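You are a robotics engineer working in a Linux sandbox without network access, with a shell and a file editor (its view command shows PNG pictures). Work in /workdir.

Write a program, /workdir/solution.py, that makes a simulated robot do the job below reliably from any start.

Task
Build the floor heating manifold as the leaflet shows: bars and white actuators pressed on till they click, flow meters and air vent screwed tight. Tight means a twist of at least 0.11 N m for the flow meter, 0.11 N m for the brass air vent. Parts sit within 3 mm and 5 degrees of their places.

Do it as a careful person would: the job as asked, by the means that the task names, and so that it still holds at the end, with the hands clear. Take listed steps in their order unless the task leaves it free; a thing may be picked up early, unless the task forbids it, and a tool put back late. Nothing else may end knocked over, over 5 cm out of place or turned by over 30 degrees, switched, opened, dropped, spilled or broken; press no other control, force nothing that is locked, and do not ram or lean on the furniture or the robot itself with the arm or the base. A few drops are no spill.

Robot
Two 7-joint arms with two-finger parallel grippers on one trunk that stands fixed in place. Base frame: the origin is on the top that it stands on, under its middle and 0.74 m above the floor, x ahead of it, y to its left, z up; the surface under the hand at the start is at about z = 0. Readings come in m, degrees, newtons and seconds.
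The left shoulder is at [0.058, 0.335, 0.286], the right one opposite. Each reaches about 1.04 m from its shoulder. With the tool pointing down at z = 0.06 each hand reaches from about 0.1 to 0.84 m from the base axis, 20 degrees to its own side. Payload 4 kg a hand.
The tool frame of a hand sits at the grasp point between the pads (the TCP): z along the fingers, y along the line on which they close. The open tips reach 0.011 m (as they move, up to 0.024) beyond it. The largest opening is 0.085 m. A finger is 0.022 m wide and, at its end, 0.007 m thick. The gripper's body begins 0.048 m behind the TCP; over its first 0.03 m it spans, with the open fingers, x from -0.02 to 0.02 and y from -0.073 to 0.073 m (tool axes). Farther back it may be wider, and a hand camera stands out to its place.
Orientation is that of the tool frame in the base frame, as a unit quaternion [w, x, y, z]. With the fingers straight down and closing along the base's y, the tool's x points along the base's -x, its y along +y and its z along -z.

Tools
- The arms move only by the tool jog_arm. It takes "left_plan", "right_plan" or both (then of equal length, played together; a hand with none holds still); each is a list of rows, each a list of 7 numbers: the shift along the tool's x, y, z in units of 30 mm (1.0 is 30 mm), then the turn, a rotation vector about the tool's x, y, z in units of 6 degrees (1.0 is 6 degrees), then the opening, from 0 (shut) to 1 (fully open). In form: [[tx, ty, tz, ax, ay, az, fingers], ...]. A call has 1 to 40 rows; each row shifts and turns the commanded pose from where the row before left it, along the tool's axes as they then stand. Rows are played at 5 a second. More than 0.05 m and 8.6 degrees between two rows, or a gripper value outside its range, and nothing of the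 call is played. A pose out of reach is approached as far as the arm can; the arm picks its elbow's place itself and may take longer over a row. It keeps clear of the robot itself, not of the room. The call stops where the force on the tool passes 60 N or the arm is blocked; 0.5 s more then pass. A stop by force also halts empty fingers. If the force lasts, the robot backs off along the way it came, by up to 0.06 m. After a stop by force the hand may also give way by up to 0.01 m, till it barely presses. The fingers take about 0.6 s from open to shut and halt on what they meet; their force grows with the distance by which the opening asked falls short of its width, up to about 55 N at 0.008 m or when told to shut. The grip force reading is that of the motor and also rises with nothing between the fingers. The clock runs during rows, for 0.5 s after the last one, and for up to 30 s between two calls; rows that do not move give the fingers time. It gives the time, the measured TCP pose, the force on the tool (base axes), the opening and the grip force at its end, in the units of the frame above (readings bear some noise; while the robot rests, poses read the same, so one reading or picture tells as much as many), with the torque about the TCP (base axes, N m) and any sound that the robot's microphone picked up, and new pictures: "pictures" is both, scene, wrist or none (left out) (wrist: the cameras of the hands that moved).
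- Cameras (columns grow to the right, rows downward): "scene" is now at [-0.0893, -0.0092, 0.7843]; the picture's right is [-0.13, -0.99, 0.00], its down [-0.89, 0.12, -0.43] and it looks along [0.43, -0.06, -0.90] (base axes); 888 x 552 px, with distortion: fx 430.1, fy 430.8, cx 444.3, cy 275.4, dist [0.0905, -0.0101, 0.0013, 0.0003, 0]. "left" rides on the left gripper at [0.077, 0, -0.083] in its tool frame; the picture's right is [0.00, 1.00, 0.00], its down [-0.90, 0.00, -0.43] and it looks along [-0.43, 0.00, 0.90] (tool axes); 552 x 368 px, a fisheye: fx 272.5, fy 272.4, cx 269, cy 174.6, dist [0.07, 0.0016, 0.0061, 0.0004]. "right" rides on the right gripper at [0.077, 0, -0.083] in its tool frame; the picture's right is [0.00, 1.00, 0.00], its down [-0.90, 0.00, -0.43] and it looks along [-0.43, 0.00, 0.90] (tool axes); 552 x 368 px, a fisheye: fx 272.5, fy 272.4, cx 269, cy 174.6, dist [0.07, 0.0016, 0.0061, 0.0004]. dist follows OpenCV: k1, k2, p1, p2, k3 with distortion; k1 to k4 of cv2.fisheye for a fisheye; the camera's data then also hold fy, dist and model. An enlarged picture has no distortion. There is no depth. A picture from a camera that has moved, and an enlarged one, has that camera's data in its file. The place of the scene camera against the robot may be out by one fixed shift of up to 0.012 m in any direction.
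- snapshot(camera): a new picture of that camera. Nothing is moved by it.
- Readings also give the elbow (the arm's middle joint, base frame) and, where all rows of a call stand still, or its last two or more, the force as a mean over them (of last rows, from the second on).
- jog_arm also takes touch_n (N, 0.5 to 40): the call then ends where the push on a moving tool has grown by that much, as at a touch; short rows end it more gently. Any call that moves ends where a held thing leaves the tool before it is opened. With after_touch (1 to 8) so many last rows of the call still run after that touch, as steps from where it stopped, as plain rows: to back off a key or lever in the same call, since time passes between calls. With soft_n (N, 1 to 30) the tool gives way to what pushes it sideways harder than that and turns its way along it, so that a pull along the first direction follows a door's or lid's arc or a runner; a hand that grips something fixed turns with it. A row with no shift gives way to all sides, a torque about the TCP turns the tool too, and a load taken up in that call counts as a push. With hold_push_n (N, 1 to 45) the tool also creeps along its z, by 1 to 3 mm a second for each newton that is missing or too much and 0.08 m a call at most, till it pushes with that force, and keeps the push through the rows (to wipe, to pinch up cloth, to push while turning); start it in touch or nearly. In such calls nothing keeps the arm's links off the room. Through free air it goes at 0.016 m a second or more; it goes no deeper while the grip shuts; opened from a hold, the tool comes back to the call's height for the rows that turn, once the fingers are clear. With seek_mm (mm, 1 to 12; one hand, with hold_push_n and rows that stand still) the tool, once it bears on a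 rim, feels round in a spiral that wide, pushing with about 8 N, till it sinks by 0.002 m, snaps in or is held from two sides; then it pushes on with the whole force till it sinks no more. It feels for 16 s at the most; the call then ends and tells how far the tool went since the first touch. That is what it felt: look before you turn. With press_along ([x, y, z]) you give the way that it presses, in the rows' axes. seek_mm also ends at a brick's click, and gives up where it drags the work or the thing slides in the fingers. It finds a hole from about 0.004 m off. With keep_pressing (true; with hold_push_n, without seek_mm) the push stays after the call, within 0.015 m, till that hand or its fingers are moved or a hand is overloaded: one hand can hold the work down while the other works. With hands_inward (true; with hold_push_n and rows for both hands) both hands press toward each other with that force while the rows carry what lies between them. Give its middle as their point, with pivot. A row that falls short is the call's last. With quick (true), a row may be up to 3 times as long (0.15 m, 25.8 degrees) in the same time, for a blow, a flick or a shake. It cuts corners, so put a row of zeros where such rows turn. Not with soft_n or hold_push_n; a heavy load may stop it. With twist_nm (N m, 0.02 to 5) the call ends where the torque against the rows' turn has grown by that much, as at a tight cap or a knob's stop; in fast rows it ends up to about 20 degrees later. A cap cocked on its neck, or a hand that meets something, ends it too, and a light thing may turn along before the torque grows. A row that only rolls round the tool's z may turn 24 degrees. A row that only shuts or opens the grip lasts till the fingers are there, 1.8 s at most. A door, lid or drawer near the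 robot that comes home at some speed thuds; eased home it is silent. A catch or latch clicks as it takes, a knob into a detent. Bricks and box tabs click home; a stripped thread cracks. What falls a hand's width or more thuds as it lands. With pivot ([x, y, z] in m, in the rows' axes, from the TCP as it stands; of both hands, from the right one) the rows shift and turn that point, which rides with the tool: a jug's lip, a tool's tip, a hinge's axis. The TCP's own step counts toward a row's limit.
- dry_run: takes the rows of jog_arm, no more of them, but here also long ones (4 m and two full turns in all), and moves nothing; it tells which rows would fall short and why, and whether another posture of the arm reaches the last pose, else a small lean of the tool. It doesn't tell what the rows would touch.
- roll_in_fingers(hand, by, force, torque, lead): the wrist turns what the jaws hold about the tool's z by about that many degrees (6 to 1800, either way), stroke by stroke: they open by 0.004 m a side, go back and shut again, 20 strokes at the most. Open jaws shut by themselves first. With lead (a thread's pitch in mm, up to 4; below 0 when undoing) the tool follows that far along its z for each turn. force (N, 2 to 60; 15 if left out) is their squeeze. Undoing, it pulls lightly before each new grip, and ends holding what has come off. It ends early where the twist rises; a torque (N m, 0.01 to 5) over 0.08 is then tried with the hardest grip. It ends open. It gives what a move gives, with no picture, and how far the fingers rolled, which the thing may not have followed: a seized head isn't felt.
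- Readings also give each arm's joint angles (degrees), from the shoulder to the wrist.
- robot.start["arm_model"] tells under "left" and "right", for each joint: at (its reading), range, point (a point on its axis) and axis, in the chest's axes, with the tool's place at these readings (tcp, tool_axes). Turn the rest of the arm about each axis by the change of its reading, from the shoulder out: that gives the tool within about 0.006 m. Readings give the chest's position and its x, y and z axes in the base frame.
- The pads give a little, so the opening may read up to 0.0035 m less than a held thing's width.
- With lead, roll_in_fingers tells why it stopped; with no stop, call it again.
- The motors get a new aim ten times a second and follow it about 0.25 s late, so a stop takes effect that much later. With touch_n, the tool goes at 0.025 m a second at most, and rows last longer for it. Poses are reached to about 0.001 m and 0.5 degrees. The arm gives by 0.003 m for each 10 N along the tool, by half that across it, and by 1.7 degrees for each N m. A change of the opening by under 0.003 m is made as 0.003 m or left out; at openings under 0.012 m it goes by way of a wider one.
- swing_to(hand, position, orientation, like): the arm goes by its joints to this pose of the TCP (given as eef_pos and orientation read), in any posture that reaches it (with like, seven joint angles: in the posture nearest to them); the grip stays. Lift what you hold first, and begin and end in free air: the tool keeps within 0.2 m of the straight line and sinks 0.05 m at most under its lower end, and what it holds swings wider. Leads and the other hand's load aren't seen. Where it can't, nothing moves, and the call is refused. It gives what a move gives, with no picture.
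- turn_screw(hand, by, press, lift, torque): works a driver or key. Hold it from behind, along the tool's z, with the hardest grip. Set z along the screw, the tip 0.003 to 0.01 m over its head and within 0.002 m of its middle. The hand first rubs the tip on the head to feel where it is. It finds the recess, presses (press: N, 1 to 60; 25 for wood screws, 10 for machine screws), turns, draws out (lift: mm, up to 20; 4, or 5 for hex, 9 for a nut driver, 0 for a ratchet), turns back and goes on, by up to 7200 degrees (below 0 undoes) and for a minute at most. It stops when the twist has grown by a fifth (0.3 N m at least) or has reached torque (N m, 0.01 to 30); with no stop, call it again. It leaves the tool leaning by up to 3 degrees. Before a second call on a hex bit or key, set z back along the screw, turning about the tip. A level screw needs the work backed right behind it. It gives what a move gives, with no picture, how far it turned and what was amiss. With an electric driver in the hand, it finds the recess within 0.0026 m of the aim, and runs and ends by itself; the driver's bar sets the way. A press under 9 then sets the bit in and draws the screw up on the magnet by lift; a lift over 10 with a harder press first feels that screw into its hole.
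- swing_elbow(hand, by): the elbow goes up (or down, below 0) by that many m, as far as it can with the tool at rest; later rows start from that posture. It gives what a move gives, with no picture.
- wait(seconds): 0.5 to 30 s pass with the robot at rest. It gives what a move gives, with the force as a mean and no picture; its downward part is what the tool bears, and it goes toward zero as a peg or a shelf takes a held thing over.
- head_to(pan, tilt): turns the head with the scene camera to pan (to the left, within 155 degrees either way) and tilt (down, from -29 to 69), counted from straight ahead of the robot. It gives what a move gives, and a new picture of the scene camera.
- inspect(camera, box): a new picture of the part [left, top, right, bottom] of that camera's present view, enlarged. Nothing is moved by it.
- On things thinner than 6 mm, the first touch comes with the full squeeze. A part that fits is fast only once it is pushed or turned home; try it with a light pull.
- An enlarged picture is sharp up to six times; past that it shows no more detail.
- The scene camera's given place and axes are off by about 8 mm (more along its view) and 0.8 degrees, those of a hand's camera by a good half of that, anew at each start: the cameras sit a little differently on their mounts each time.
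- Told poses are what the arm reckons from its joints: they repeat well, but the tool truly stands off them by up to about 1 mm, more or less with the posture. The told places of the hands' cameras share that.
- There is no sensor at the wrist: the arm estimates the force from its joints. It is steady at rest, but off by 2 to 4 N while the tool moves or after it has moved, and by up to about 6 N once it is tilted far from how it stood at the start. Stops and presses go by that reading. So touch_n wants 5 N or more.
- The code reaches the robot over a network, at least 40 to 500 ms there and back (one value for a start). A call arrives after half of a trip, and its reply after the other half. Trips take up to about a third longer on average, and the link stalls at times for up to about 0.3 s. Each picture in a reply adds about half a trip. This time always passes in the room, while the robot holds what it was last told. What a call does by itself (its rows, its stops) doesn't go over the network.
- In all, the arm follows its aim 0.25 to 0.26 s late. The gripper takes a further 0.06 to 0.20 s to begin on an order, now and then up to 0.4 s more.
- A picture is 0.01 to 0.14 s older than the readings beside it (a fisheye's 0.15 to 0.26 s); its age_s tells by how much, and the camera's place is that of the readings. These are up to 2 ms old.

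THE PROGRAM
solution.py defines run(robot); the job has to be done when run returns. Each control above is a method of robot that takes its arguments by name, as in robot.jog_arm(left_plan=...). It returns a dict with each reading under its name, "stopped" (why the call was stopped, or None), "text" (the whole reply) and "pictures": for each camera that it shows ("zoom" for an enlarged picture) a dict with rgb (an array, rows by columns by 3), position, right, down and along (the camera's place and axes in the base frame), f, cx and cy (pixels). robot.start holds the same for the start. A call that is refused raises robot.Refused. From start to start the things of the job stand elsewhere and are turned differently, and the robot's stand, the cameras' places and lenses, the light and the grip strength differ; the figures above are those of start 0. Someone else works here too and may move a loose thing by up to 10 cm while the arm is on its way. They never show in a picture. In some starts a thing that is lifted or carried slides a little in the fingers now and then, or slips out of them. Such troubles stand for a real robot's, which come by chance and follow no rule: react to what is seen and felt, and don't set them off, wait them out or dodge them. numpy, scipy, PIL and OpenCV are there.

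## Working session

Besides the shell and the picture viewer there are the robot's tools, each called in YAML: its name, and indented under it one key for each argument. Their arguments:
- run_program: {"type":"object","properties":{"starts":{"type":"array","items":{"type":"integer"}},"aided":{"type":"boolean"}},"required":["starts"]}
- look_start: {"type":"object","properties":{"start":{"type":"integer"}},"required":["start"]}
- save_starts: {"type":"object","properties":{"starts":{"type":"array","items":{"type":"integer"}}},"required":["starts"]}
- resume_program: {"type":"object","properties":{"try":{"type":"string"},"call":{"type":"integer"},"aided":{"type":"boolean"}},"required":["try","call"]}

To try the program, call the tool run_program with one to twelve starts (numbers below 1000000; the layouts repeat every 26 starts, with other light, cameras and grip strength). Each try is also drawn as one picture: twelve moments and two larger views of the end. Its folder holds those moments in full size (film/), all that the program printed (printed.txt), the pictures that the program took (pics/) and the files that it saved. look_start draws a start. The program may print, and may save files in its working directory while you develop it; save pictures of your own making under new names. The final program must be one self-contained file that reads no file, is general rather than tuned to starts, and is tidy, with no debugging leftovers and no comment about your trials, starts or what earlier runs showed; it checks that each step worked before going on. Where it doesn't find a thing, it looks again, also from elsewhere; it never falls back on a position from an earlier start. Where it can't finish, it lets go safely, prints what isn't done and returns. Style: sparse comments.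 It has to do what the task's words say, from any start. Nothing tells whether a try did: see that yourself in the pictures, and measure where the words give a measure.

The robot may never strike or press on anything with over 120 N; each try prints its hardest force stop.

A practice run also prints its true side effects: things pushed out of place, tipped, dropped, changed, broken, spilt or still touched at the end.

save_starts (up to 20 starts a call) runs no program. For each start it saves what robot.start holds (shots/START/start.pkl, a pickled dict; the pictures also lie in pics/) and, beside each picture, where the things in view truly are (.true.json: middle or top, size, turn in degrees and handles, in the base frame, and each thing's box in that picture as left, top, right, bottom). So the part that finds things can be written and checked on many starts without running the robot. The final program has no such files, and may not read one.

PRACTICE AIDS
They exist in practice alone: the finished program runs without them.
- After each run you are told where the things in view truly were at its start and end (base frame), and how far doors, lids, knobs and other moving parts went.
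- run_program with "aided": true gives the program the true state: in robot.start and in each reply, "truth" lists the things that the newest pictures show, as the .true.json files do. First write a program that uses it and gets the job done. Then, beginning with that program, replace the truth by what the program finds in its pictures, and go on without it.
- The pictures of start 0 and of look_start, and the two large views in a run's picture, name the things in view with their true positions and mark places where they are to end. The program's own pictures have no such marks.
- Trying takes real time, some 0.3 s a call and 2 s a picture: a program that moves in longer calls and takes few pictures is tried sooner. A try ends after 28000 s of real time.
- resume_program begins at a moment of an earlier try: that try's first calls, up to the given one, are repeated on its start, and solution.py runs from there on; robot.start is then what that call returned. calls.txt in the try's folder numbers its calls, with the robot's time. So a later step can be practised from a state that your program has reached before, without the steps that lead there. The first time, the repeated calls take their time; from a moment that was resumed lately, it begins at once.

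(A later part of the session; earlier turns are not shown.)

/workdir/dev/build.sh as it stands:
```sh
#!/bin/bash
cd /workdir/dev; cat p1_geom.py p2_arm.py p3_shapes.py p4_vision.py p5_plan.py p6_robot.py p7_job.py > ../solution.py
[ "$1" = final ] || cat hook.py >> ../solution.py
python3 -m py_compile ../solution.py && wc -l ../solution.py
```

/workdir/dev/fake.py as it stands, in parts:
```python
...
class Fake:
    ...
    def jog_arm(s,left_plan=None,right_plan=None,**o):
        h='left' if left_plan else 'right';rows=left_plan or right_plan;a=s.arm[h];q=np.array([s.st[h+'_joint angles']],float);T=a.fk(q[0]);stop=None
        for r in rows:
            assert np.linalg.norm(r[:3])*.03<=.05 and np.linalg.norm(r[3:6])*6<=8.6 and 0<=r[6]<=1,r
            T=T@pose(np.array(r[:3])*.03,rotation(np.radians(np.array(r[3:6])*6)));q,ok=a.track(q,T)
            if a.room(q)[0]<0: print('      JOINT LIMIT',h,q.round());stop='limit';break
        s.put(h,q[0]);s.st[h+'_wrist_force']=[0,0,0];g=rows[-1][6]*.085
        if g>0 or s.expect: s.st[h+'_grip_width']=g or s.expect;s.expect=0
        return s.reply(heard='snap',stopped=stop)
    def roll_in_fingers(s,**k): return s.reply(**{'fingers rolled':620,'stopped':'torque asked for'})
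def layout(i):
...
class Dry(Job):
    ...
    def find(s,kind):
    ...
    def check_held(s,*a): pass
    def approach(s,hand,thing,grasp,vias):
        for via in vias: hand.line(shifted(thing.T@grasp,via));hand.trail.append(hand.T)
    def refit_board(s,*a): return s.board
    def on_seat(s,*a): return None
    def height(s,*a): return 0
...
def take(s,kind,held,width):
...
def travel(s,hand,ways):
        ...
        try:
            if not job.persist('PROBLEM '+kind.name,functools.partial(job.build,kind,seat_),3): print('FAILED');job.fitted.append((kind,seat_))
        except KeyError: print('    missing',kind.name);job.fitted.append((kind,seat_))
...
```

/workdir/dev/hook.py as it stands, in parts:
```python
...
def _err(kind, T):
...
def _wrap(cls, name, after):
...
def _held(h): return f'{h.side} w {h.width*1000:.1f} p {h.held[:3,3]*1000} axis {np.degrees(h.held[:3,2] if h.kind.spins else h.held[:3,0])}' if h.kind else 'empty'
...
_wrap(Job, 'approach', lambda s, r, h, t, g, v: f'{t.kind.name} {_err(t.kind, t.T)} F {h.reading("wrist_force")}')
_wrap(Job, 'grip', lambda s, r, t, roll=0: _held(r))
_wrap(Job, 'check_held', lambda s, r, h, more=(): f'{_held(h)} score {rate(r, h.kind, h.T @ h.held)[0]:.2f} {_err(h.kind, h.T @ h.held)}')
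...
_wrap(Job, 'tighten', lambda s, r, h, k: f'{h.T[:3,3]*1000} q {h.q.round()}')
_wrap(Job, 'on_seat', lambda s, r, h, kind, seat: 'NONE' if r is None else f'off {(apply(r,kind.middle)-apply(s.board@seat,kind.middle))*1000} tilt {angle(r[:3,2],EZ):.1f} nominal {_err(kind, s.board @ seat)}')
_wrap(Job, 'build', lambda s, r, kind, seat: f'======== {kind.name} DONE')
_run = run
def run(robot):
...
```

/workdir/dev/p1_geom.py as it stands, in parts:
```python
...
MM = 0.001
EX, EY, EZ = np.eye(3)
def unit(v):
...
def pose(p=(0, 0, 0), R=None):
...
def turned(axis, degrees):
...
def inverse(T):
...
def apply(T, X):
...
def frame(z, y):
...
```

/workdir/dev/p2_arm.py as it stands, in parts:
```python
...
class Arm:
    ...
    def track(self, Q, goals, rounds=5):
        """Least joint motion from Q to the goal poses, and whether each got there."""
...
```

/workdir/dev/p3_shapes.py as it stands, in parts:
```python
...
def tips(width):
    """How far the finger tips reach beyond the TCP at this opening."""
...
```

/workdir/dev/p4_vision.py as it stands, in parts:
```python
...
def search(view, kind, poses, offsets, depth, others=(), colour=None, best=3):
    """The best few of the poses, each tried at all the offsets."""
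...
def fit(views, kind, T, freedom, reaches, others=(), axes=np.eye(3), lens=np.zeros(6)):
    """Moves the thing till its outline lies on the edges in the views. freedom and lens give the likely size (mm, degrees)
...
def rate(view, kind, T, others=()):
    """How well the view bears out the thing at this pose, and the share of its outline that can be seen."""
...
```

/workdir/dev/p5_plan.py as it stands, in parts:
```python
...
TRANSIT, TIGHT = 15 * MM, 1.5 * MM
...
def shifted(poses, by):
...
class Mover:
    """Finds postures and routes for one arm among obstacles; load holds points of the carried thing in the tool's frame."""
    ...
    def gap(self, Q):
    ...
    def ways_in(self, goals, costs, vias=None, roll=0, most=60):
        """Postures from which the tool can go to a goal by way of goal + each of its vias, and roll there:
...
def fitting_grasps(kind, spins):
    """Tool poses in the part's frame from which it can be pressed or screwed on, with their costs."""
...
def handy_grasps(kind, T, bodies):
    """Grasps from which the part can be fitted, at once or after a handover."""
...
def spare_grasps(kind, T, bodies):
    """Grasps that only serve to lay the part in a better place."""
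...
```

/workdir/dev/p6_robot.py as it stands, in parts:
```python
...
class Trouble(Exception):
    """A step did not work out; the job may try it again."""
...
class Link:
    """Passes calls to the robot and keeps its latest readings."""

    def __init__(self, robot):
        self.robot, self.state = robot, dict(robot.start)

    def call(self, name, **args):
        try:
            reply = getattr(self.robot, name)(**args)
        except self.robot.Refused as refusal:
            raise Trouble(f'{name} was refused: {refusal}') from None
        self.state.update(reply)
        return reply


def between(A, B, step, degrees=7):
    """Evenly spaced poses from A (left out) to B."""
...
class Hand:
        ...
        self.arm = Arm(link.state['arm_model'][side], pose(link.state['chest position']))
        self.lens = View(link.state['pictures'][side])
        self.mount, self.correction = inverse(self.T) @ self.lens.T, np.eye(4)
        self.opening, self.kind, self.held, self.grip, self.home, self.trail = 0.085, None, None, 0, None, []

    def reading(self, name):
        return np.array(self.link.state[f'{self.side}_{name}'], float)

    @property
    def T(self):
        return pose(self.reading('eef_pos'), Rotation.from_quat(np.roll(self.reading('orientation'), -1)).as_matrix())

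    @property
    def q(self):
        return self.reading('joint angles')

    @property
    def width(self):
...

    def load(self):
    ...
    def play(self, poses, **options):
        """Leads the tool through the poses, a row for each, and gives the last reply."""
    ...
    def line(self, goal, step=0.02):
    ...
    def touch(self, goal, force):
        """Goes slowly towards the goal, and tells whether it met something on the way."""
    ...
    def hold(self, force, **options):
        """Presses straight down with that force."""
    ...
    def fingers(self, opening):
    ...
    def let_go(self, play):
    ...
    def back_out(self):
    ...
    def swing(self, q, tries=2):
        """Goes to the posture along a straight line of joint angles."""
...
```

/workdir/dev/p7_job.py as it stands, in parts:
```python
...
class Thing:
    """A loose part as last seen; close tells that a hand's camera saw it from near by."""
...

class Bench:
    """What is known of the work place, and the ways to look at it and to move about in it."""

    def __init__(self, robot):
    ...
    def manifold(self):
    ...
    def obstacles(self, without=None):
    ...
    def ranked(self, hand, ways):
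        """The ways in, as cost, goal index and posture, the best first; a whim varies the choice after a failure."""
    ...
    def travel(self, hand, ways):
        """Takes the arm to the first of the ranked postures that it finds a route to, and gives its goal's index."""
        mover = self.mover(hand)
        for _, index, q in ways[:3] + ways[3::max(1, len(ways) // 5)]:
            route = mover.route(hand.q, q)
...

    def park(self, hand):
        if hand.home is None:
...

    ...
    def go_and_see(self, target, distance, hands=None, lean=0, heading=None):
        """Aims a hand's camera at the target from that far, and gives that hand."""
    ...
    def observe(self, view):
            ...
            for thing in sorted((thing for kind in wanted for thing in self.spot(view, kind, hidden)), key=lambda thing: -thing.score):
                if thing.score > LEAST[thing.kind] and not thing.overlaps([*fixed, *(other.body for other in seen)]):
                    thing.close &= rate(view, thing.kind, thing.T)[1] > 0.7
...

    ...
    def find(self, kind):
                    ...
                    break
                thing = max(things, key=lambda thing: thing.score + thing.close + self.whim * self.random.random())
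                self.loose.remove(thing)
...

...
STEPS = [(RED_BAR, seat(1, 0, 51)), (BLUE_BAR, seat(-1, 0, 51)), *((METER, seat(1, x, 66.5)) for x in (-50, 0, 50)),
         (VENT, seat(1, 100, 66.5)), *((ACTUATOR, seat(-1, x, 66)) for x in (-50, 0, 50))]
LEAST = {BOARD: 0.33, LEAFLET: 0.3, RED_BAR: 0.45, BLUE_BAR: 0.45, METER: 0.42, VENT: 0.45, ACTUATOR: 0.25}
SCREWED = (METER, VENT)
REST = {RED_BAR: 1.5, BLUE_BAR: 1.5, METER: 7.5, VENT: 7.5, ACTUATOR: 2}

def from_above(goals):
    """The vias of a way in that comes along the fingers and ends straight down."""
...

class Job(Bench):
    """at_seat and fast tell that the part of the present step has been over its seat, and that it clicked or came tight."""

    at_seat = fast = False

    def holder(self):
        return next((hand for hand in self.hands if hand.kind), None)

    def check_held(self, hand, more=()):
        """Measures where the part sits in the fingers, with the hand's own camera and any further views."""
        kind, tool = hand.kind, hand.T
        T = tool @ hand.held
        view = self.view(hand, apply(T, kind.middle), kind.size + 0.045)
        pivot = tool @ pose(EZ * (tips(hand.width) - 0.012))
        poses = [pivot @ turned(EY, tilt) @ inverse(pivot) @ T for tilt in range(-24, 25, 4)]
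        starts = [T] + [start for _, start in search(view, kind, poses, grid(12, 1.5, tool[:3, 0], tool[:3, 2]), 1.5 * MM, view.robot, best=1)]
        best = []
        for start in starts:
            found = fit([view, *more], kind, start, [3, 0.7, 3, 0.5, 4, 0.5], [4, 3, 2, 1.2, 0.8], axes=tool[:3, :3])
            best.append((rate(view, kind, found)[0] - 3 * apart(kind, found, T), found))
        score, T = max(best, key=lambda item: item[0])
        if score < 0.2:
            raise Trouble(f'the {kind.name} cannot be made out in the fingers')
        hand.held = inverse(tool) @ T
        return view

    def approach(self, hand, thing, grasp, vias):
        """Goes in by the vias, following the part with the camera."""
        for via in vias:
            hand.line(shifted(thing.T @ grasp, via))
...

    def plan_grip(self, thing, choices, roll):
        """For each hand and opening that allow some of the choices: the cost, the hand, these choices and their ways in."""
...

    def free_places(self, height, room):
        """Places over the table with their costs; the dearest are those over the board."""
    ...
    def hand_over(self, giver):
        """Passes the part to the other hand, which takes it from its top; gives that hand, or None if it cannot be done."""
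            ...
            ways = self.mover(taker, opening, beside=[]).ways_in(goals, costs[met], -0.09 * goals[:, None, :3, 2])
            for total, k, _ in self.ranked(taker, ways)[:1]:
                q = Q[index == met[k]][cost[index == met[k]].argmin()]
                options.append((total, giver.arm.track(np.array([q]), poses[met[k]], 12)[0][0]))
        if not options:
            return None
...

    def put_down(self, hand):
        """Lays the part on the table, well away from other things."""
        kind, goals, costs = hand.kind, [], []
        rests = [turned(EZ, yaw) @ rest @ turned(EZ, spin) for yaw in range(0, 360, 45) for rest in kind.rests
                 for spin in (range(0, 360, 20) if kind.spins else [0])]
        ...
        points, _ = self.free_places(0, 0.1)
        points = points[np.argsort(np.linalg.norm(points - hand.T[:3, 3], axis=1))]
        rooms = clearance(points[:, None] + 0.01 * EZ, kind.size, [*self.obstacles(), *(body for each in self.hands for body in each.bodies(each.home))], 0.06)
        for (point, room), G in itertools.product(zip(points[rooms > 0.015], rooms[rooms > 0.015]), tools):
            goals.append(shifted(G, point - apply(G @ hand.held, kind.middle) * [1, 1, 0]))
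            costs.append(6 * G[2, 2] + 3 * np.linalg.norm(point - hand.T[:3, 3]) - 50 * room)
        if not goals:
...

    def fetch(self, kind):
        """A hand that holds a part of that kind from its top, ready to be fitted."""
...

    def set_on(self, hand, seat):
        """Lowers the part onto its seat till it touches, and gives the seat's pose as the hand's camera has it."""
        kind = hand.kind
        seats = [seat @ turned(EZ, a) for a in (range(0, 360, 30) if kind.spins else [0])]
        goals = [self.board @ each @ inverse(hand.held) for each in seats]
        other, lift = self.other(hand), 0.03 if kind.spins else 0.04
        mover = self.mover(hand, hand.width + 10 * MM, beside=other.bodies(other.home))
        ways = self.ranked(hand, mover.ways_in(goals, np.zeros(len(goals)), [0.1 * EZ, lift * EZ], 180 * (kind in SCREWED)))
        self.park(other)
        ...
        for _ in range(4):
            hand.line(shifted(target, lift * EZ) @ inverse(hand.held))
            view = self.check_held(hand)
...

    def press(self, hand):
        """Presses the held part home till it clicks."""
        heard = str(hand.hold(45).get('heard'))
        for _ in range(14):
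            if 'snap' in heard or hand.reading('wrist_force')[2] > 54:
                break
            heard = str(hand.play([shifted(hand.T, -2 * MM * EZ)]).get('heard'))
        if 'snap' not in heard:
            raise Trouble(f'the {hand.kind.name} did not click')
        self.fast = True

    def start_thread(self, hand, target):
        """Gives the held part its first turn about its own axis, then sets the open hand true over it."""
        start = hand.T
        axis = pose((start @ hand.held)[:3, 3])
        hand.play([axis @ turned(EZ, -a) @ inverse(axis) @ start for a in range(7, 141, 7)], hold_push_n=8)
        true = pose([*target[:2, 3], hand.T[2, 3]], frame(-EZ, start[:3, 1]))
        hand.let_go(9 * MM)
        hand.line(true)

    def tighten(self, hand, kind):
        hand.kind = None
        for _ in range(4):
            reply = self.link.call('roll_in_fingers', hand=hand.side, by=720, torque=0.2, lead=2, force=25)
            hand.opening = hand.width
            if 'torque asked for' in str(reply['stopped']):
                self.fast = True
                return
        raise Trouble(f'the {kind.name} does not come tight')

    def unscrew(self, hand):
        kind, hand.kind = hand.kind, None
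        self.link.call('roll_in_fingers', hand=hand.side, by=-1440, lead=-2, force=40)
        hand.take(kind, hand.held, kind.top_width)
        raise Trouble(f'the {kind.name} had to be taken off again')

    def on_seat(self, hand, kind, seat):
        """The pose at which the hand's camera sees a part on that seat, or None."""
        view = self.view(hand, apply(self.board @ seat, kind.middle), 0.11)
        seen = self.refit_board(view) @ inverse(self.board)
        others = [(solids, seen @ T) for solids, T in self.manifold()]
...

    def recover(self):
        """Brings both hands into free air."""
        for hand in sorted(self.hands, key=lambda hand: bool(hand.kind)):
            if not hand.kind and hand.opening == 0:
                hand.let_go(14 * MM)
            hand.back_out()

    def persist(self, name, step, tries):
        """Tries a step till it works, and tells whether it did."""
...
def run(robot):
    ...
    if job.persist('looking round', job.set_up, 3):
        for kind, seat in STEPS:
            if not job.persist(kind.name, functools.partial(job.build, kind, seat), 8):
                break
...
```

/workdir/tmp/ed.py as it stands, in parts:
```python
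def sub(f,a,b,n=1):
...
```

```bash
cd /workdir; cat tmp/ed.py; cat tmp/held2.py | head -60; ls runs | tail -5; python3 tmp/rec.py 015_start0 150 175 | cut -c1-220 | head -60
```

```text
def sub(f,a,b,n=1):
    f='/workdir/dev/'+f;s=open(f).read();assert s.count(a)>=1,(f,a);s=s.replace(a,b) if n==0 else s.replace(a,b,n);open(f,'w').write(s)
def between(f,a,b,new):
    "replace from the start of a up to (not including) b"
    f='/workdir/dev/'+f;s=open(f).read();i=s.index(a);j=s.index(b,i) if b else len(s);open(f,'w').write(s[:i]+new+s[j:])
__name__='x';exec(open('/workdir/tmp/dimfit.py').read())
np.set_printoptions(precision=1)
I=pickle.load(open('tmp/held.pkl','rb'));VV={r:load(r) for r in {c[0] for c in I}}
for r,n,name,T,c0 in I:
    o=VV[r][n];v=mk(o);k=KIND[name];tool=o['hands'][o['side']]['T'];c=k.middle if k.spins else np.array([-.005,0,.001]);ax=2 if k.spins else 0
    def e(F): return np.r_[(apply(F,c)-c0)@tool[:3,:3]*1000,np.degrees(np.cross(T[:3,ax],F[:3,ax])@tool[:3,1])]
    F=fit([v],k,T,[3,.7,3,.5,4,.5],[4,3,2,1.2,.8],axes=tool[:3,:3]);G=fit([v],k,T,[1,.5,1,.4,1.5,.4],[2.5,1.5,1,.8],axes=tool[:3,:3])
    print(r[-2:],n,name[:6],'%.2f'%rate(v,k,T)[0],e(T),'wide %.2f'%rate(v,k,F)[0],e(F),'tight %.2f'%rate(v,k,G)[0],e(G))
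012_start0
013_start2
014_start2
015_start0
015_start2
150 inspect left 
151 jog_arm right 1 [0. 0. 0. 0. 0. 0.] 32.0 {} -> 338.8 [ 299.8 -497.3  419.5] F [0.6, -1.0, -0.4] [0.62, -0.96, -0.49] w 0.0324 []
152 swing_to right None  None {} -> 342.4 [ 382.5 -118.3  306.3] F [2.1, -0.4, 0.2]  w 0.0324 []
153 swing_to right None  None {} -> 346.0 [339.6  63.6 166.3] F [-0.2, -1.6, 2.7]  w 0.0324 []
154 jog_arm right 1 [-0.   0.1  9.3  0.   0.   0. ] 32.0 {} -> 346.8 [339.3  72.  162.9] F [1.0, -1.7, 1.3]  w 0.0324 []
155 inspect right 
156 inspect left 
157 jog_arm right 1 [-2.5 -0.8 15.8 -0.2  1.6  0.2] 32.0 {} -> 348.1 [340.1  88.5 160.1] F [1.5, -3.2, 2.6]  w 0.0324 []
158 jog_arm right 10 [ 0.8  0.1 29.4 -0.2  0.1 -0. ] 32.0 {'touch_n': 10} -> 350.7 [340.1 114.9 147.8] F [0.5, -2.1, 1.1]  w 0.0324 []
159 jog_arm right 1 [0. 0. 0. 0. 0. 0.] 0.0 {} -> 351.9 [339.8 114.7 147.6] F [-1.7, -1.8, 1.2] [-0.82, -1.79, 1.1] w 0.016 []
160 jog_arm left 1 [0. 0. 0. 0. 0. 0.] 38.8 {} -> 352.9 [339.9 169.1 139.9] F [0.9, 0.2, 3.3] [1.21, 0.17, 3.1] w 0.0392 []
161 jog_arm left 4 [  0.    0.  -70.1   0.    0.    0. ] 38.8 {} -> 354.2 [340.  237.7 156.7] F [0.4, -1.0, 2.0]  w 0.0392 []
162 swing_to left None  None {} -> 357.8 [300.5 343.2 419.7] F [-0.8, -2.8, 0.0]  w 0.0392 []
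163 swing_to right None  None {} -> 361.8 [188.7  72.4 180.3] F [1.2, 1.6, 0.0]  w 0.016 []
164 swing_to right None  None {} -> 365.5 [342.7 -25.9 219.2] F [-0.9, -1.1, 0.0]  w 0.016 []
165 inspect right 
166 jog_arm right 4 [ 19.6  -0.7  73.   -0.1 -15.   -0. ] 0.0 {} -> 367.2 [353.1 -19.  144.3] F [3.0, 0.5, 0.3]  w 0.016 []
167 inspect right 
168 jog_arm right 2 [ 3.4  0.1 14.3 -0.3  0.2  0.4] 0.0 {} -> 368.6 [352.5 -19.2 130. ] F [0.4, -0.9, -1.1]  w 0.016 []
169 jog_arm right 6 [ 4.2  0.1 14.8  0.   0.6 -0.3] 0.0 {'touch_n': 8} -> 370.2 [351.9 -19.6 123.9] F [0.4, -1.5, 0.7]  w 0.016 ["stopped in row 5 (right hand): the force on the tool changed by as much as was asked; the 
170 jog_arm right 20 [ -1.8  29.1   0.6  34.6  -0.7 135.6] 0.0 {'hold_push_n': 8} -> 374.8 [337.7 -36.7 123. ] F [-0.7, -0.9, 5.9]  w 0.016 []
171 jog_arm right 1 [0. 0. 0. 0. 0. 0.] 25.0 {} -> 376.4 [337.7 -36.7 123.1] F [-0.7, 0.7, 0.3] [-0.95, 0.54, 0.35] w 0.0252 []
172 jog_arm right 21 [  -3.4   -8.8    1.7  -17.7    6.8 -138.9] 25.0 {} -> 381.4 [340.9 -25.1 119.2] F [-0.6, -0.1, 0.8]  w 0.0252 []
173 jog_arm right 1 [ 1.2  0.8 -3.8 -0.1  0.1  0.3] 25.0 {} -> 382.2 [342.2 -25.7 123.4] F [-0.6, -1.2, 0.0]  w 0.0252 []
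174 roll_in_fingers right None  None {'by': 720} -> 432.6 [342.1 -25.7 119.8] F [0.3, 0.7, 0.0] [0.15, 0.74, 0.01] w 0.0245 ['fingers rolled: 720.0', 'strokes: 5']
175 roll_in_fingers right None  None {'by': 720} -> 485.9 [342.1 -25.6 118. ] F [0.0, -0.4, -2.2] [-0.11, -0.23, -2.29] w 0.0245 ['fingers rolled: 521.0', 'strokes: 5', 'stopped: the twist at the wrist rose to the torque
```

```bash
cd /workdir
cat > tmp/e1.py <<'E'
exec(open('/workdir/tmp/ed.py').read())
sub('p6_robot.py','''    """Passes calls to the robot and keeps its latest readings."""

    def __init__(self, robot):
        self.robot, self.state = robot, dict(robot.start)
''','''    """Passes calls to the robot, keeps its latest readings and notes when a click is heard."""

    def __init__(self, robot):
        self.robot, self.state, self.clicked = robot, dict(robot.start), False
''')
sub('p6_robot.py','''        self.state.update(reply)
        return reply
''','''        self.state.update(reply)
        heard = str(reply.get('heard'))
        self.clicked = 'snap' in heard or self.clicked and 'pop' not in heard
        return reply
''')
f='p7_job.py'
sub(f,'''                if thing.score > LEAST[thing.kind] and not''','''                least = max(LEAST[thing.kind], (0.4 - 0.03 * self.whim) * thing.close)
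                if thing.score > least and not''')
sub(f,'thing.score + thing.close + self.whim','thing.score + 0.15 * thing.close + self.whim')
between(f,'class Job(Bench):','    def approach(','''class Job(Bench):
    """at_seat tells that the part of the present step has been over its seat, and rolled how far it was turned there."""

    at_seat, rolled = False, 0

    def holder(self):
        return next((hand for hand in self.hands if hand.kind), None)

    def check_held(self, hand, more=()):
        """Measures where the part sits in the fingers, with the hand's own camera and any further views."""
        kind, tool = hand.kind, hand.T
        T, axes = tool @ hand.held, tool[:3, :3]
        views = [self.view(hand, apply(T, kind.middle), kind.size + 0.045), *more]
        found = [(0.08, fit(views, kind, T, [1.2, 0.6, 1.2, 0.4, 1.5, 0.4], [2.5, 1.5, 1, 0.8], axes=axes))]
        pivot = tool @ pose(EZ * (tips(hand.width) - 0.012))
        slid = [pivot @ turned(EY, tilt) @ inverse(pivot) @ shifted(T, along * MM * axes[:, 2])
                for tilt in range(-32, 33, 4) for along in (0, 8)]
        for view in views:
            across = unit(np.cross(axes[:, 1], pivot[:3, 3] - view.eye))
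            offsets = np.array([a * across + b * axes[:, 1] for a in np.arange(-12, 12.1, 1.5) for b in (-1, 0, 1)]) * MM
            for _, start in search(view, kind, slid, offsets, 1.5 * MM, view.robot, best=1):
                found.append((0, fit(views, kind, start, [4, 0.7, 4, 0.5, 4, 0.5], [4, 3, 2, 1.2, 0.8], axes=axes)))
        score, T = max(((trust + np.mean([rate(view, kind, T)[0] for view in views]), T) for trust, T in found), key=lambda item: item[0])
        if score < 0.25:
            raise Trouble(f'the {kind.name} cannot be made out in the fingers')
        hand.held = inverse(tool) @ T
        return views[0]

''')
between(f,'    def plan_grip(','    def free_places(','''    def plan_grip(self, thing, choices, roll, fitters):
        """For each hand and opening that allow some of the choices: the cost, the hand, these choices and their ways in."""
        plans = []
        for hand, opening in itertools.product(self.hands, {choice[2] for choice in choices}):
            other, some = self.other(hand), [choice for choice in choices if choice[2] == opening]
            goals, costs = [choice[0] for choice in some], [choice[3] for choice in some]
            mover = self.mover(hand, opening, thing, other.bodies(other.home))
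            ways = self.ranked(hand, mover.ways_in(goals, costs, from_above(goals), roll))
            if ways:
                detour = 0 if (hand if thing.upright else other) in fitters else 5
                plans.append((ways[0][0] + np.linalg.norm(hand.arm.shoulder - thing.middle) + detour, hand, some, ways))
        return plans

    def grip(self, thing, fitters, roll=0):
        """Shuts a hand on the part where it lies, if possible so that it gets to one of the fitters, and gives that hand."""
        kind, bodies = thing.kind, self.obstacles(thing)
        plans = self.plan_grip(thing, handy_grasps(kind, thing.T, bodies), roll, fitters)
        if all(plan[0] > 6 for plan in plans):
            plans += self.plan_grip(thing, spare_grasps(kind, thing.T, bodies), roll, self.hands)
        for _, hand, some, ways in sorted(plans, key=lambda plan: plan[0]):
            other = self.other(hand)
            if first_route(self.mover(hand, some[0][2], beside=other.bodies(other.home)), hand.q, ways):
                break
        else:
            raise Trouble(f'there is no way to grip the {kind.name}')
        self.park(other)
        hand.fingers(some[0][2])
        G, width, _, _ = some[self.travel(hand, ways)]
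        grasp = inverse(thing.T) @ G
        self.approach(hand, thing, grasp, from_above([G])[0])
        G = thing.T @ grasp
        if hand.touch(G, 10) and gap(hand.T, G)[0] > 3 * MM:
            raise Trouble(f'the fingers met something over the {kind.name}')
        hand.take(kind, inverse(grasp), width)
        self.loose = [each for each in self.loose if each is not thing]
        return hand

''')
sub(f,'''    @property
    def body(self):''','''    @property
    def upright(self):
        return self.T[2, 2] > 0.75

    @property
    def body(self):''')
between(f,'        mover = self.mover(hand)\n        for _, index, q in ways','    def park(','''        found = first_route(self.mover(hand), hand.q, ways)
        if not found:
            raise Trouble(f'no way was found for the {hand.side} hand')
        for waypoint in found[1]:
            hand.swing(waypoint)
        return found[0]

''')
sub(f,'''class Bench:''','''def first_route(mover, q, ways):
    """The goal's index and the waypoints for the first of the ranked ways in that a route leads to, or None."""
    for _, index, goal in ways[:3] + ways[3::max(1, len(ways) // 5)]:
        route = mover.route(q, goal)
        if route:
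            return index, route
    return None


class Bench:''')
sub(f,'''            for total, k, _ in self.ranked(taker, ways)[:1]:
                q = Q[index == met[k]][cost[index == met[k]].argmin()]
                options.append((total, giver.arm.track(np.array([q]), poses[met[k]], 12)[0][0]))
''','''            for total, k, goal in self.ranked(taker, ways)[:40:3]:
                q = Q[index == met[k]][cost[index == met[k]].argmin()]
                q = giver.arm.track(np.array([q]), poses[met[k]], 12)[0][0]
                mover = self.mover(taker, opening, beside=[*giver.bodies(q), (kind.solids, poses[met[k]] @ giver.held)])
                if mover.gap(np.array([goal]))[0] > TRANSIT and mover.route(taker.home, goal):
                    options.append((total, q))
                    break
''')
between(f,'    def put_down(','        rests = [','''    def put_down(self, hand):
        """Lays the part on the table, well away from other things and within the reach of both hands."""
        kind, goals, costs = hand.kind, [], []
''')
sub(f,'''        points = points[np.argsort(np.linalg.norm(points - hand.T[:3, 3], axis=1))]
''','')
sub(f,"costs.append(6 * G[2, 2] + 3 * np.linalg.norm(point - hand.T[:3, 3]) - 50 * room)","costs.append(6 * G[2, 2] + (point[1] / 0.25) ** 2 - 50 * room)")
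between(f,'    def fetch(','    def refit_board(','''    def ways_to_seat(self, hand, kind, held, seat):
        """The poses that the part may take on its seat, and the ranked ways of this hand to bring it there."""
        seats = [seat @ turned(EZ, a) for a in (range(0, 360, 30) if kind.spins else [0])]
        goals = [self.board @ each @ inverse(held) for each in seats]
        other = self.other(hand)
        mover = Mover(hand.arm, [*self.obstacles(), *other.bodies(other.home)], kind.top_width + 10 * MM, apply(held, kind.skin))
        return seats, self.ranked(hand, mover.ways_in(goals, np.zeros(len(goals)), [0.1 * EZ, HOVER * EZ], 180 * (kind in SCREWED)))

    def fetch(self, kind, seat):
        """A hand that holds a part of that kind from its top and can reach the seat."""
        fitters = [hand for hand in self.hands
                   if any(self.ways_to_seat(hand, kind, inverse(G), seat)[1] for G, _ in fitting_grasps(kind, [EY])[:2])]
        for _ in range(4):
            hand = self.holder() or self.grip(self.find(kind), fitters)
            hand.back_out()
            self.check_held(hand)
            if hand.held[2, 2] > -0.85 and self.other(hand) in fitters:
                hand = self.hand_over(hand) or hand
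            if hand.held[2, 2] < -0.85 and self.ways_to_seat(hand, kind, hand.held, seat)[1]:
                return hand
            self.put_down(hand)
        raise Trouble(f'the {kind.name} cannot be taken in a way that suits its fitting')

''')
between(f,'    def set_on(','        hand.trail.append(hand.T)\n        self.check_held(hand)\n        target','''    def set_on(self, hand, seat):
        """Lowers the part onto its seat till it touches, and gives the seat's pose as the hand's camera has it."""
        kind = hand.kind
        seats, ways = self.ways_to_seat(hand, kind, hand.held, seat)
        self.park(self.other(hand))
        self.at_seat, self.rolled, self.link.clicked = True, 0, False
        seat = seats[self.travel(hand, ways)]
''')
sub(f,'shifted(target, lift * EZ)','shifted(target, HOVER * EZ)',0)
sub(f,"REST = {","HOVER = 0.035\nREST = {")
between(f,'    def press(','    def recover(','''    def press(self, hand):
        """Presses the held part home till it clicks."""
        if not self.link.clicked:
            hand.hold(45)
        for _ in range(14):
            if not self.link.clicked and hand.reading('wrist_force')[2] < 54:
                hand.play([shifted(hand.T, -2 * MM * EZ)])
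        if not self.link.clicked:
            raise Trouble(f'the {hand.kind.name} did not click')

    def start_thread(self, hand, target):
        """Gives the held part its first turn about its own axis, then sets the open hand true over it."""
        start = hand.T
        axis = pose((start @ hand.held)[:3, 3])
        hand.play([axis @ turned(EZ, -a) @ inverse(axis) @ start for a in range(7, 141, 7)], hold_push_n=8)
        true = pose([*target[:2, 3], hand.T[2, 3] + 2 * MM], frame(-EZ, start[:3, 1]))
        hand.let_go(9 * MM)
        hand.line(true)

    def roll(self, hand, by, **options):
        """Rolls the part in the fingers, and tells whether it held the torque asked for."""
        reply = self.link.call('roll_in_fingers', hand=hand.side, by=by, lead=np.copysign(2, by), force=25, **options)
        hand.kind, hand.opening = None, hand.width
        self.rolled += np.copysign(reply['fingers rolled'], by)
        return 'torque asked for' in str(reply['stopped'])

    def tighten(self, hand, kind):
        """Screws the part on till it holds the torque at the end of its thread; where it jams sooner, it is eased back."""
        for _ in range(6):
            if self.roll(hand, 720, torque=0.2):
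                if self.rolled > 750:
                    return
                self.roll(hand, -120)
        raise Trouble(f'the {kind.name} does not come tight')

    def on_seat(self, kind, seat):
        """The part that a hand's camera sees standing on that seat, or None."""
        middle = apply(self.board @ seat, kind.middle)
        view = self.view(self.go_and_see(middle, 0.25, lean=38), middle, kind.size + 0.08)
        view.T = self.board @ inverse(self.refit_board(view)) @ view.T
        fits = [fit([view], kind, shifted(self.board @ seat, lift * MM * EZ), [0.7, 0.7, 3, 1, 1, 0.5], [4, 3, 2, 1.2, 0.8], self.manifold())
                for lift in (0, REST[kind])]
        score, T = max(((rate(view, kind, T, self.manifold())[0], T) for T in fits), key=lambda item: item[0])
        lift = np.clip((T - self.board @ seat)[2, 3], 0, REST[kind] * MM)
        return Thing(kind, shifted(self.board @ seat, lift * EZ), score, True) if score > 0.6 * max(LEAST[kind], 0.4) else None

    def build(self):
        """Does the next step; a part that was left loose on its seat is taken up where it stands."""
        kind, seat = STEPS[len(self.fitted)]
        standing = self.on_seat(kind, seat) if self.at_seat and not self.holder() else None
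        if standing:
            hand = self.grip(standing, self.hands, 180 * (kind in SCREWED))
        else:
            hand = self.fetch(kind, seat)
            target = self.set_on(hand, seat)
            if kind in SCREWED:
                self.start_thread(hand, target)
        if kind in SCREWED:
            self.tighten(hand, kind)
        else:
            self.press(hand)
        self.fitted.append((kind, seat))
        self.at_seat, hand.kind, hand.trail = False, None, [shifted(hand.T, 0.09 * EZ)]

''')
sub(f,'''        """Brings both hands into free air."""''','''        """Opens the hands that carry nothing, and brings both into free air."""''')
sub(f,'''                hand.let_go(14 * MM)
            hand.back_out()''','''                hand.let_go(11 * MM)
            hand.back_out()''')
sub(f,'''        for kind, seat in STEPS:
            if not job.persist(kind.name, functools.partial(job.build, kind, seat), 8):''','''        for kind, _ in STEPS:
            if not job.persist(kind.name, job.build, 8):''')
h='hook.py'
sub(h,"lambda s, r, t, roll=0: _held(r))","lambda s, r, *a: _held(r))")
between(h,"_wrap(Job, 'on_seat'","_run = run",'''_wrap(Job, 'on_seat', lambda s, r, kind, seat: 'NONE' if r is None else f'score {r.score:.2f} lift {(r.T - s.board @ seat)[2,3]*1000:.1f} {_err(kind, r.T)}')
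_wrap(Job, 'build', lambda s, r: f'======== {s.fitted[-1][0].name} DONE rolled {s.rolled}')
''')
k='fake.py'
sub(k,"return s.reply(heard='snap',stopped=stop)","return s.reply(heard='snap' if o.get('hold_push_n') else None,stopped=stop)")
sub(k,"functools.partial(job.build,kind,seat_)","job.build")
E
python3 tmp/e1.py && dev/build.sh && export OPENBLAS_NUM_THREADS=1 && (python3 dev/fake.py 4 16 0 > tmp/f1.txt 2>&1 & python3 dev/fake.py 6 23 2 > tmp/f2.txt 2>&1; wait) ; cut -c1-200 tmp/f1.txt tmp/f2.txt | grep -v takes
```

```text
1731 ../solution.py
layout 4 edge 0.66
PROBLEM flow meter: the flow meter does not come tight
PROBLEM flow meter: the flow meter does not come tight
PROBLEM flow meter: the flow meter does not come tight
FAILED
    missing flow meter
    missing flow meter
PROBLEM air vent: the air vent does not come tight
    missing air vent
  calls 405 swing s 353 time 58
layout 16 edge 0.40
PROBLEM flow meter: the flow meter does not come tight
PROBLEM flow meter: the flow meter does not come tight
PROBLEM flow meter: the flow meter does not come tight
FAILED
    missing flow meter
    missing flow meter
PROBLEM air vent: the air vent does not come tight
    missing air vent
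  calls 425 swing s 377 time 56
layout 0 edge 0.55
PROBLEM flow meter: the flow meter does not come tight
PROBLEM flow meter: the flow meter does not come tight
PROBLEM flow meter: the flow meter does not come tight
FAILED
    missing flow meter
    missing flow meter
PROBLEM air vent: the air vent does not come tight
    missing air vent
  calls 403 swing s 330 time 53
layout 6 edge 0.44
PROBLEM flow meter: there is no way to grip the flow meter
PROBLEM flow meter: the flow meter does not come tight
PROBLEM flow meter: there is no way to grip the flow meter
FAILED
PROBLEM flow meter: the flow meter does not come tight
PROBLEM flow meter: there is no way to grip the flow meter
PROBLEM flow meter: there is no way to grip the flow meter
FAILED
PROBLEM flow meter: there is no way to grip the flow meter
PROBLEM flow meter: there is no way to grip the flow meter
PROBLEM flow meter: there is no way to grip the flow meter
FAILED
PROBLEM air vent: the air vent does not come tight
    missing air vent
  calls 334 swing s 288 time 53
layout 23 edge 0.44
PROBLEM flow meter: the flow meter does not come tight
PROBLEM flow meter: the flow meter does not come tight
PROBLEM flow meter: the flow meter does not come tight
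FAILED
    missing flow meter
    missing flow meter
PROBLEM air vent: the air vent does not come tight
    missing air vent
  calls 411 swing s 362 time 52
layout 2 edge 0.51
PROBLEM flow meter: the flow meter does not come tight
PROBLEM flow meter: the flow meter does not come tight
PROBLEM flow meter: the flow meter does not come tight
FAILED
    missing flow meter
    missing flow meter
PROBLEM air vent: the air vent does not come tight
    missing air vent
  calls 387 swing s 311 time 52
```

```bash
cd /workdir; sed -i "s/'fingers rolled':620,/'fingers rolled':abs(k['by']),/" dev/fake.py; export OPENBLAS_NUM_THREADS=1; (python3 dev/fake.py 4 16 0 > tmp/f1.txt 2>&1 & python3 dev/fake.py 6 23 2 > tmp/f2.txt 2>&1; wait) ; cut -c1-200 tmp/f1.txt tmp/f2.txt | grep -v takes; grep -A40 "layout 16" tmp/f1.txt | cut -c1-160 | head -24
```

```text
layout 4 edge 0.66
  calls 366 swing s 346 time 59
layout 16 edge 0.40
  calls 385 swing s 362 time 50
layout 0 edge 0.55
  calls 370 swing s 331 time 46
layout 6 edge 0.44
PROBLEM flow meter: there is no way to grip the flow meter
PROBLEM flow meter: there is no way to grip the flow meter
PROBLEM flow meter: there is no way to grip the flow meter
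PROBLEM flow meter: there is no way to grip the flow meter
PROBLEM flow meter: there is no way to grip the flow meter
FAILED
  calls 307 swing s 293 time 52
layout 23 edge 0.44
  calls 366 swing s 351 time 46
layout 2 edge 0.51
  calls 357 swing s 312 time 47
layout 16 edge 0.40
    right takes red bar at [ 374.9 -147.7   32.8] tilt 10 held [-25.    0.   16.2] 90 [  27.   39.    0.  113.   -6.   38. -107.]
    left takes red bar at [397.   88.1 134.2] tilt 45 held [-32.  -0.   8.] 0 [  3.  32.  -0. 126. -72.  48.  60.]
    right takes blue bar at [ 275.  -463.    29.9] tilt 10 held [-25.   -0.   13.2] 90 [-41.  32.   2. 138. -32.  18.  63.]
    left takes blue bar at [298.3 107.  136.3] tilt 45 held [28.  0.  8.] 0 [  4.  31.  -0. 128. -53.  56.  65.]
    left takes flow meter at [244.9  70.6  28.2] tilt 8 held [12.  -0.  14.6] 90 [  72.   36.   21.  124.  -19.   29. -139.]
    right takes flow meter at [340.  -18.3 158.7] tilt 45 held [ 0. -0. 53.] 0 [ 18.  25.  -1. 133. -84.  42. 148.]
    right takes flow meter at [279.6 131.5  28.2] tilt 8 held [12.   0.  14.6] 90 [  68.   48.   -0.   89.    9.   47. -125.]
    left takes flow meter at [340.  110.3 158.7] tilt 45 held [ 0.  0. 53.] 0 [ -0.  24.  -0. 136. -70.  48. -28.]
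    left takes flow meter at [319.4 235.9  28.2] tilt 7 held [-12.    0.   14.6] 90 [ 16.  33.   0. 132. -10.  22. -18.]
    right takes flow meter at [340.  -18.3 158.7] tilt 45 held [-0.  0. 53.] 0 [ 18.  25.  -1. 133. -84.  42. 148.]
    right takes air vent at [ 15.  108.7  28.7] tilt 13 held [-23.2   0.   20.5] 75 [ 76.  52. -32.  92.  28.  58. -27.]
    left takes air vent at [328.7   9.7  28.7] tilt 2 held [12.   0.  14.3] 90 [ 51.  39.  -0. 112.   4.  30.  80.]
    right takes air vent at [340.  -17.5 158.3] tilt 45 held [ 0.   0.  52.1] 0 [ 18.  25.  -1. 133. -85.  42. 148.]
    right takes actuator at [ 215.6 -674.2   30.1] tilt 0 held [12.   0.  10.1] 90 [-80.  38. -20. 119.  28.  27. 139.]
    left takes actuator at [340.  105.7 160.5] tilt 45 held [ 0.  -0.  51.1] 0 [  1.  23.  -0. 136. -71.  48. -29.]
    right takes actuator at [ 405.1 -577.4   30.1] tilt 0 held [12.  -0.  10.1] 90 [-36.  39.  -0. 110.   0.  30. 100.]
    left takes actuator at [340.  105.7 160.5] tilt 45 held [-0.   0.  51.1] 0 [  1.  23.  -0. 136. -71.  48. -29.]
    right takes actuator at [  38.7 -466.2   28.7] tilt 30 held [10.4 -0.   4.1] 120 [-71.  39.  -1. 142.  28.  29.  -2.]
    left takes actuator at [340.   63.6 154.5] tilt 60 held [ 0.  -0.  51.1] 0 [ -1.  37.  -1. 138. -87.  60.  -6.]
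  calls 385 swing s 362 time 50
layout 0 edge 0.55
    left takes red bar at [426.7 308.5  29.9] tilt 10 held [-25.   -0.   13.2] 90 [  6.  39.  -0. 112.   6.  38. -75.]
    right takes red bar at [393.  207.6 140.3] tilt 30 held [-28.  -0.   8.] 0 [ 49.  39.   0.  91. -38.  32. -19.]
```

```bash
cd /workdir; ls -la runs/015_start0/ | head -20; du -sh runs; df -h /workdir | tail -1; free -m; tail -3 runs/015_start0/printed.txt; dev/build.sh
```

```text
total 68592
drwxr-xr-x  4 agent agent     4096 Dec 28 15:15 .
drwxr-xr-x 16 agent agent     4096 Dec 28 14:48 ..
-rw-r--r--  1 agent agent    11837 Jan  1  1970 calls.txt
drwxr-xr-x  2 agent agent     4096 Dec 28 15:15 film
-rw-r--r--  1 agent agent  1473583 Jan  1  1970 film.png
drwxr-xr-x  2 agent agent    12288 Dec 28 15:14 pics
-rw-r--r--  1 agent agent    36790 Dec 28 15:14 printed.txt
-rw-r--r--  1 agent agent 68591911 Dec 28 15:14 rec.pkl
-rw-r--r--  1 agent agent    86848 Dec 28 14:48 solution.py
593M	runs
/dev/vda        252G  2.6G   79G   4% /
               total        used        free      shared  buff/cache   available
Mem:            3984         332        3528          13         345        3652
Swap:              0           0           0
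  [574] 1560s cpu 0.0 travel left [300.1 342.7 420.7] z [  0.1   0.  -10. ] q [ -1. -10.   2.  95.   0.  95.   2.] cost 0.00 n 1
The manifold is built.
calls 574 cpu 163 wall 1592
1731 ../solution.py
```

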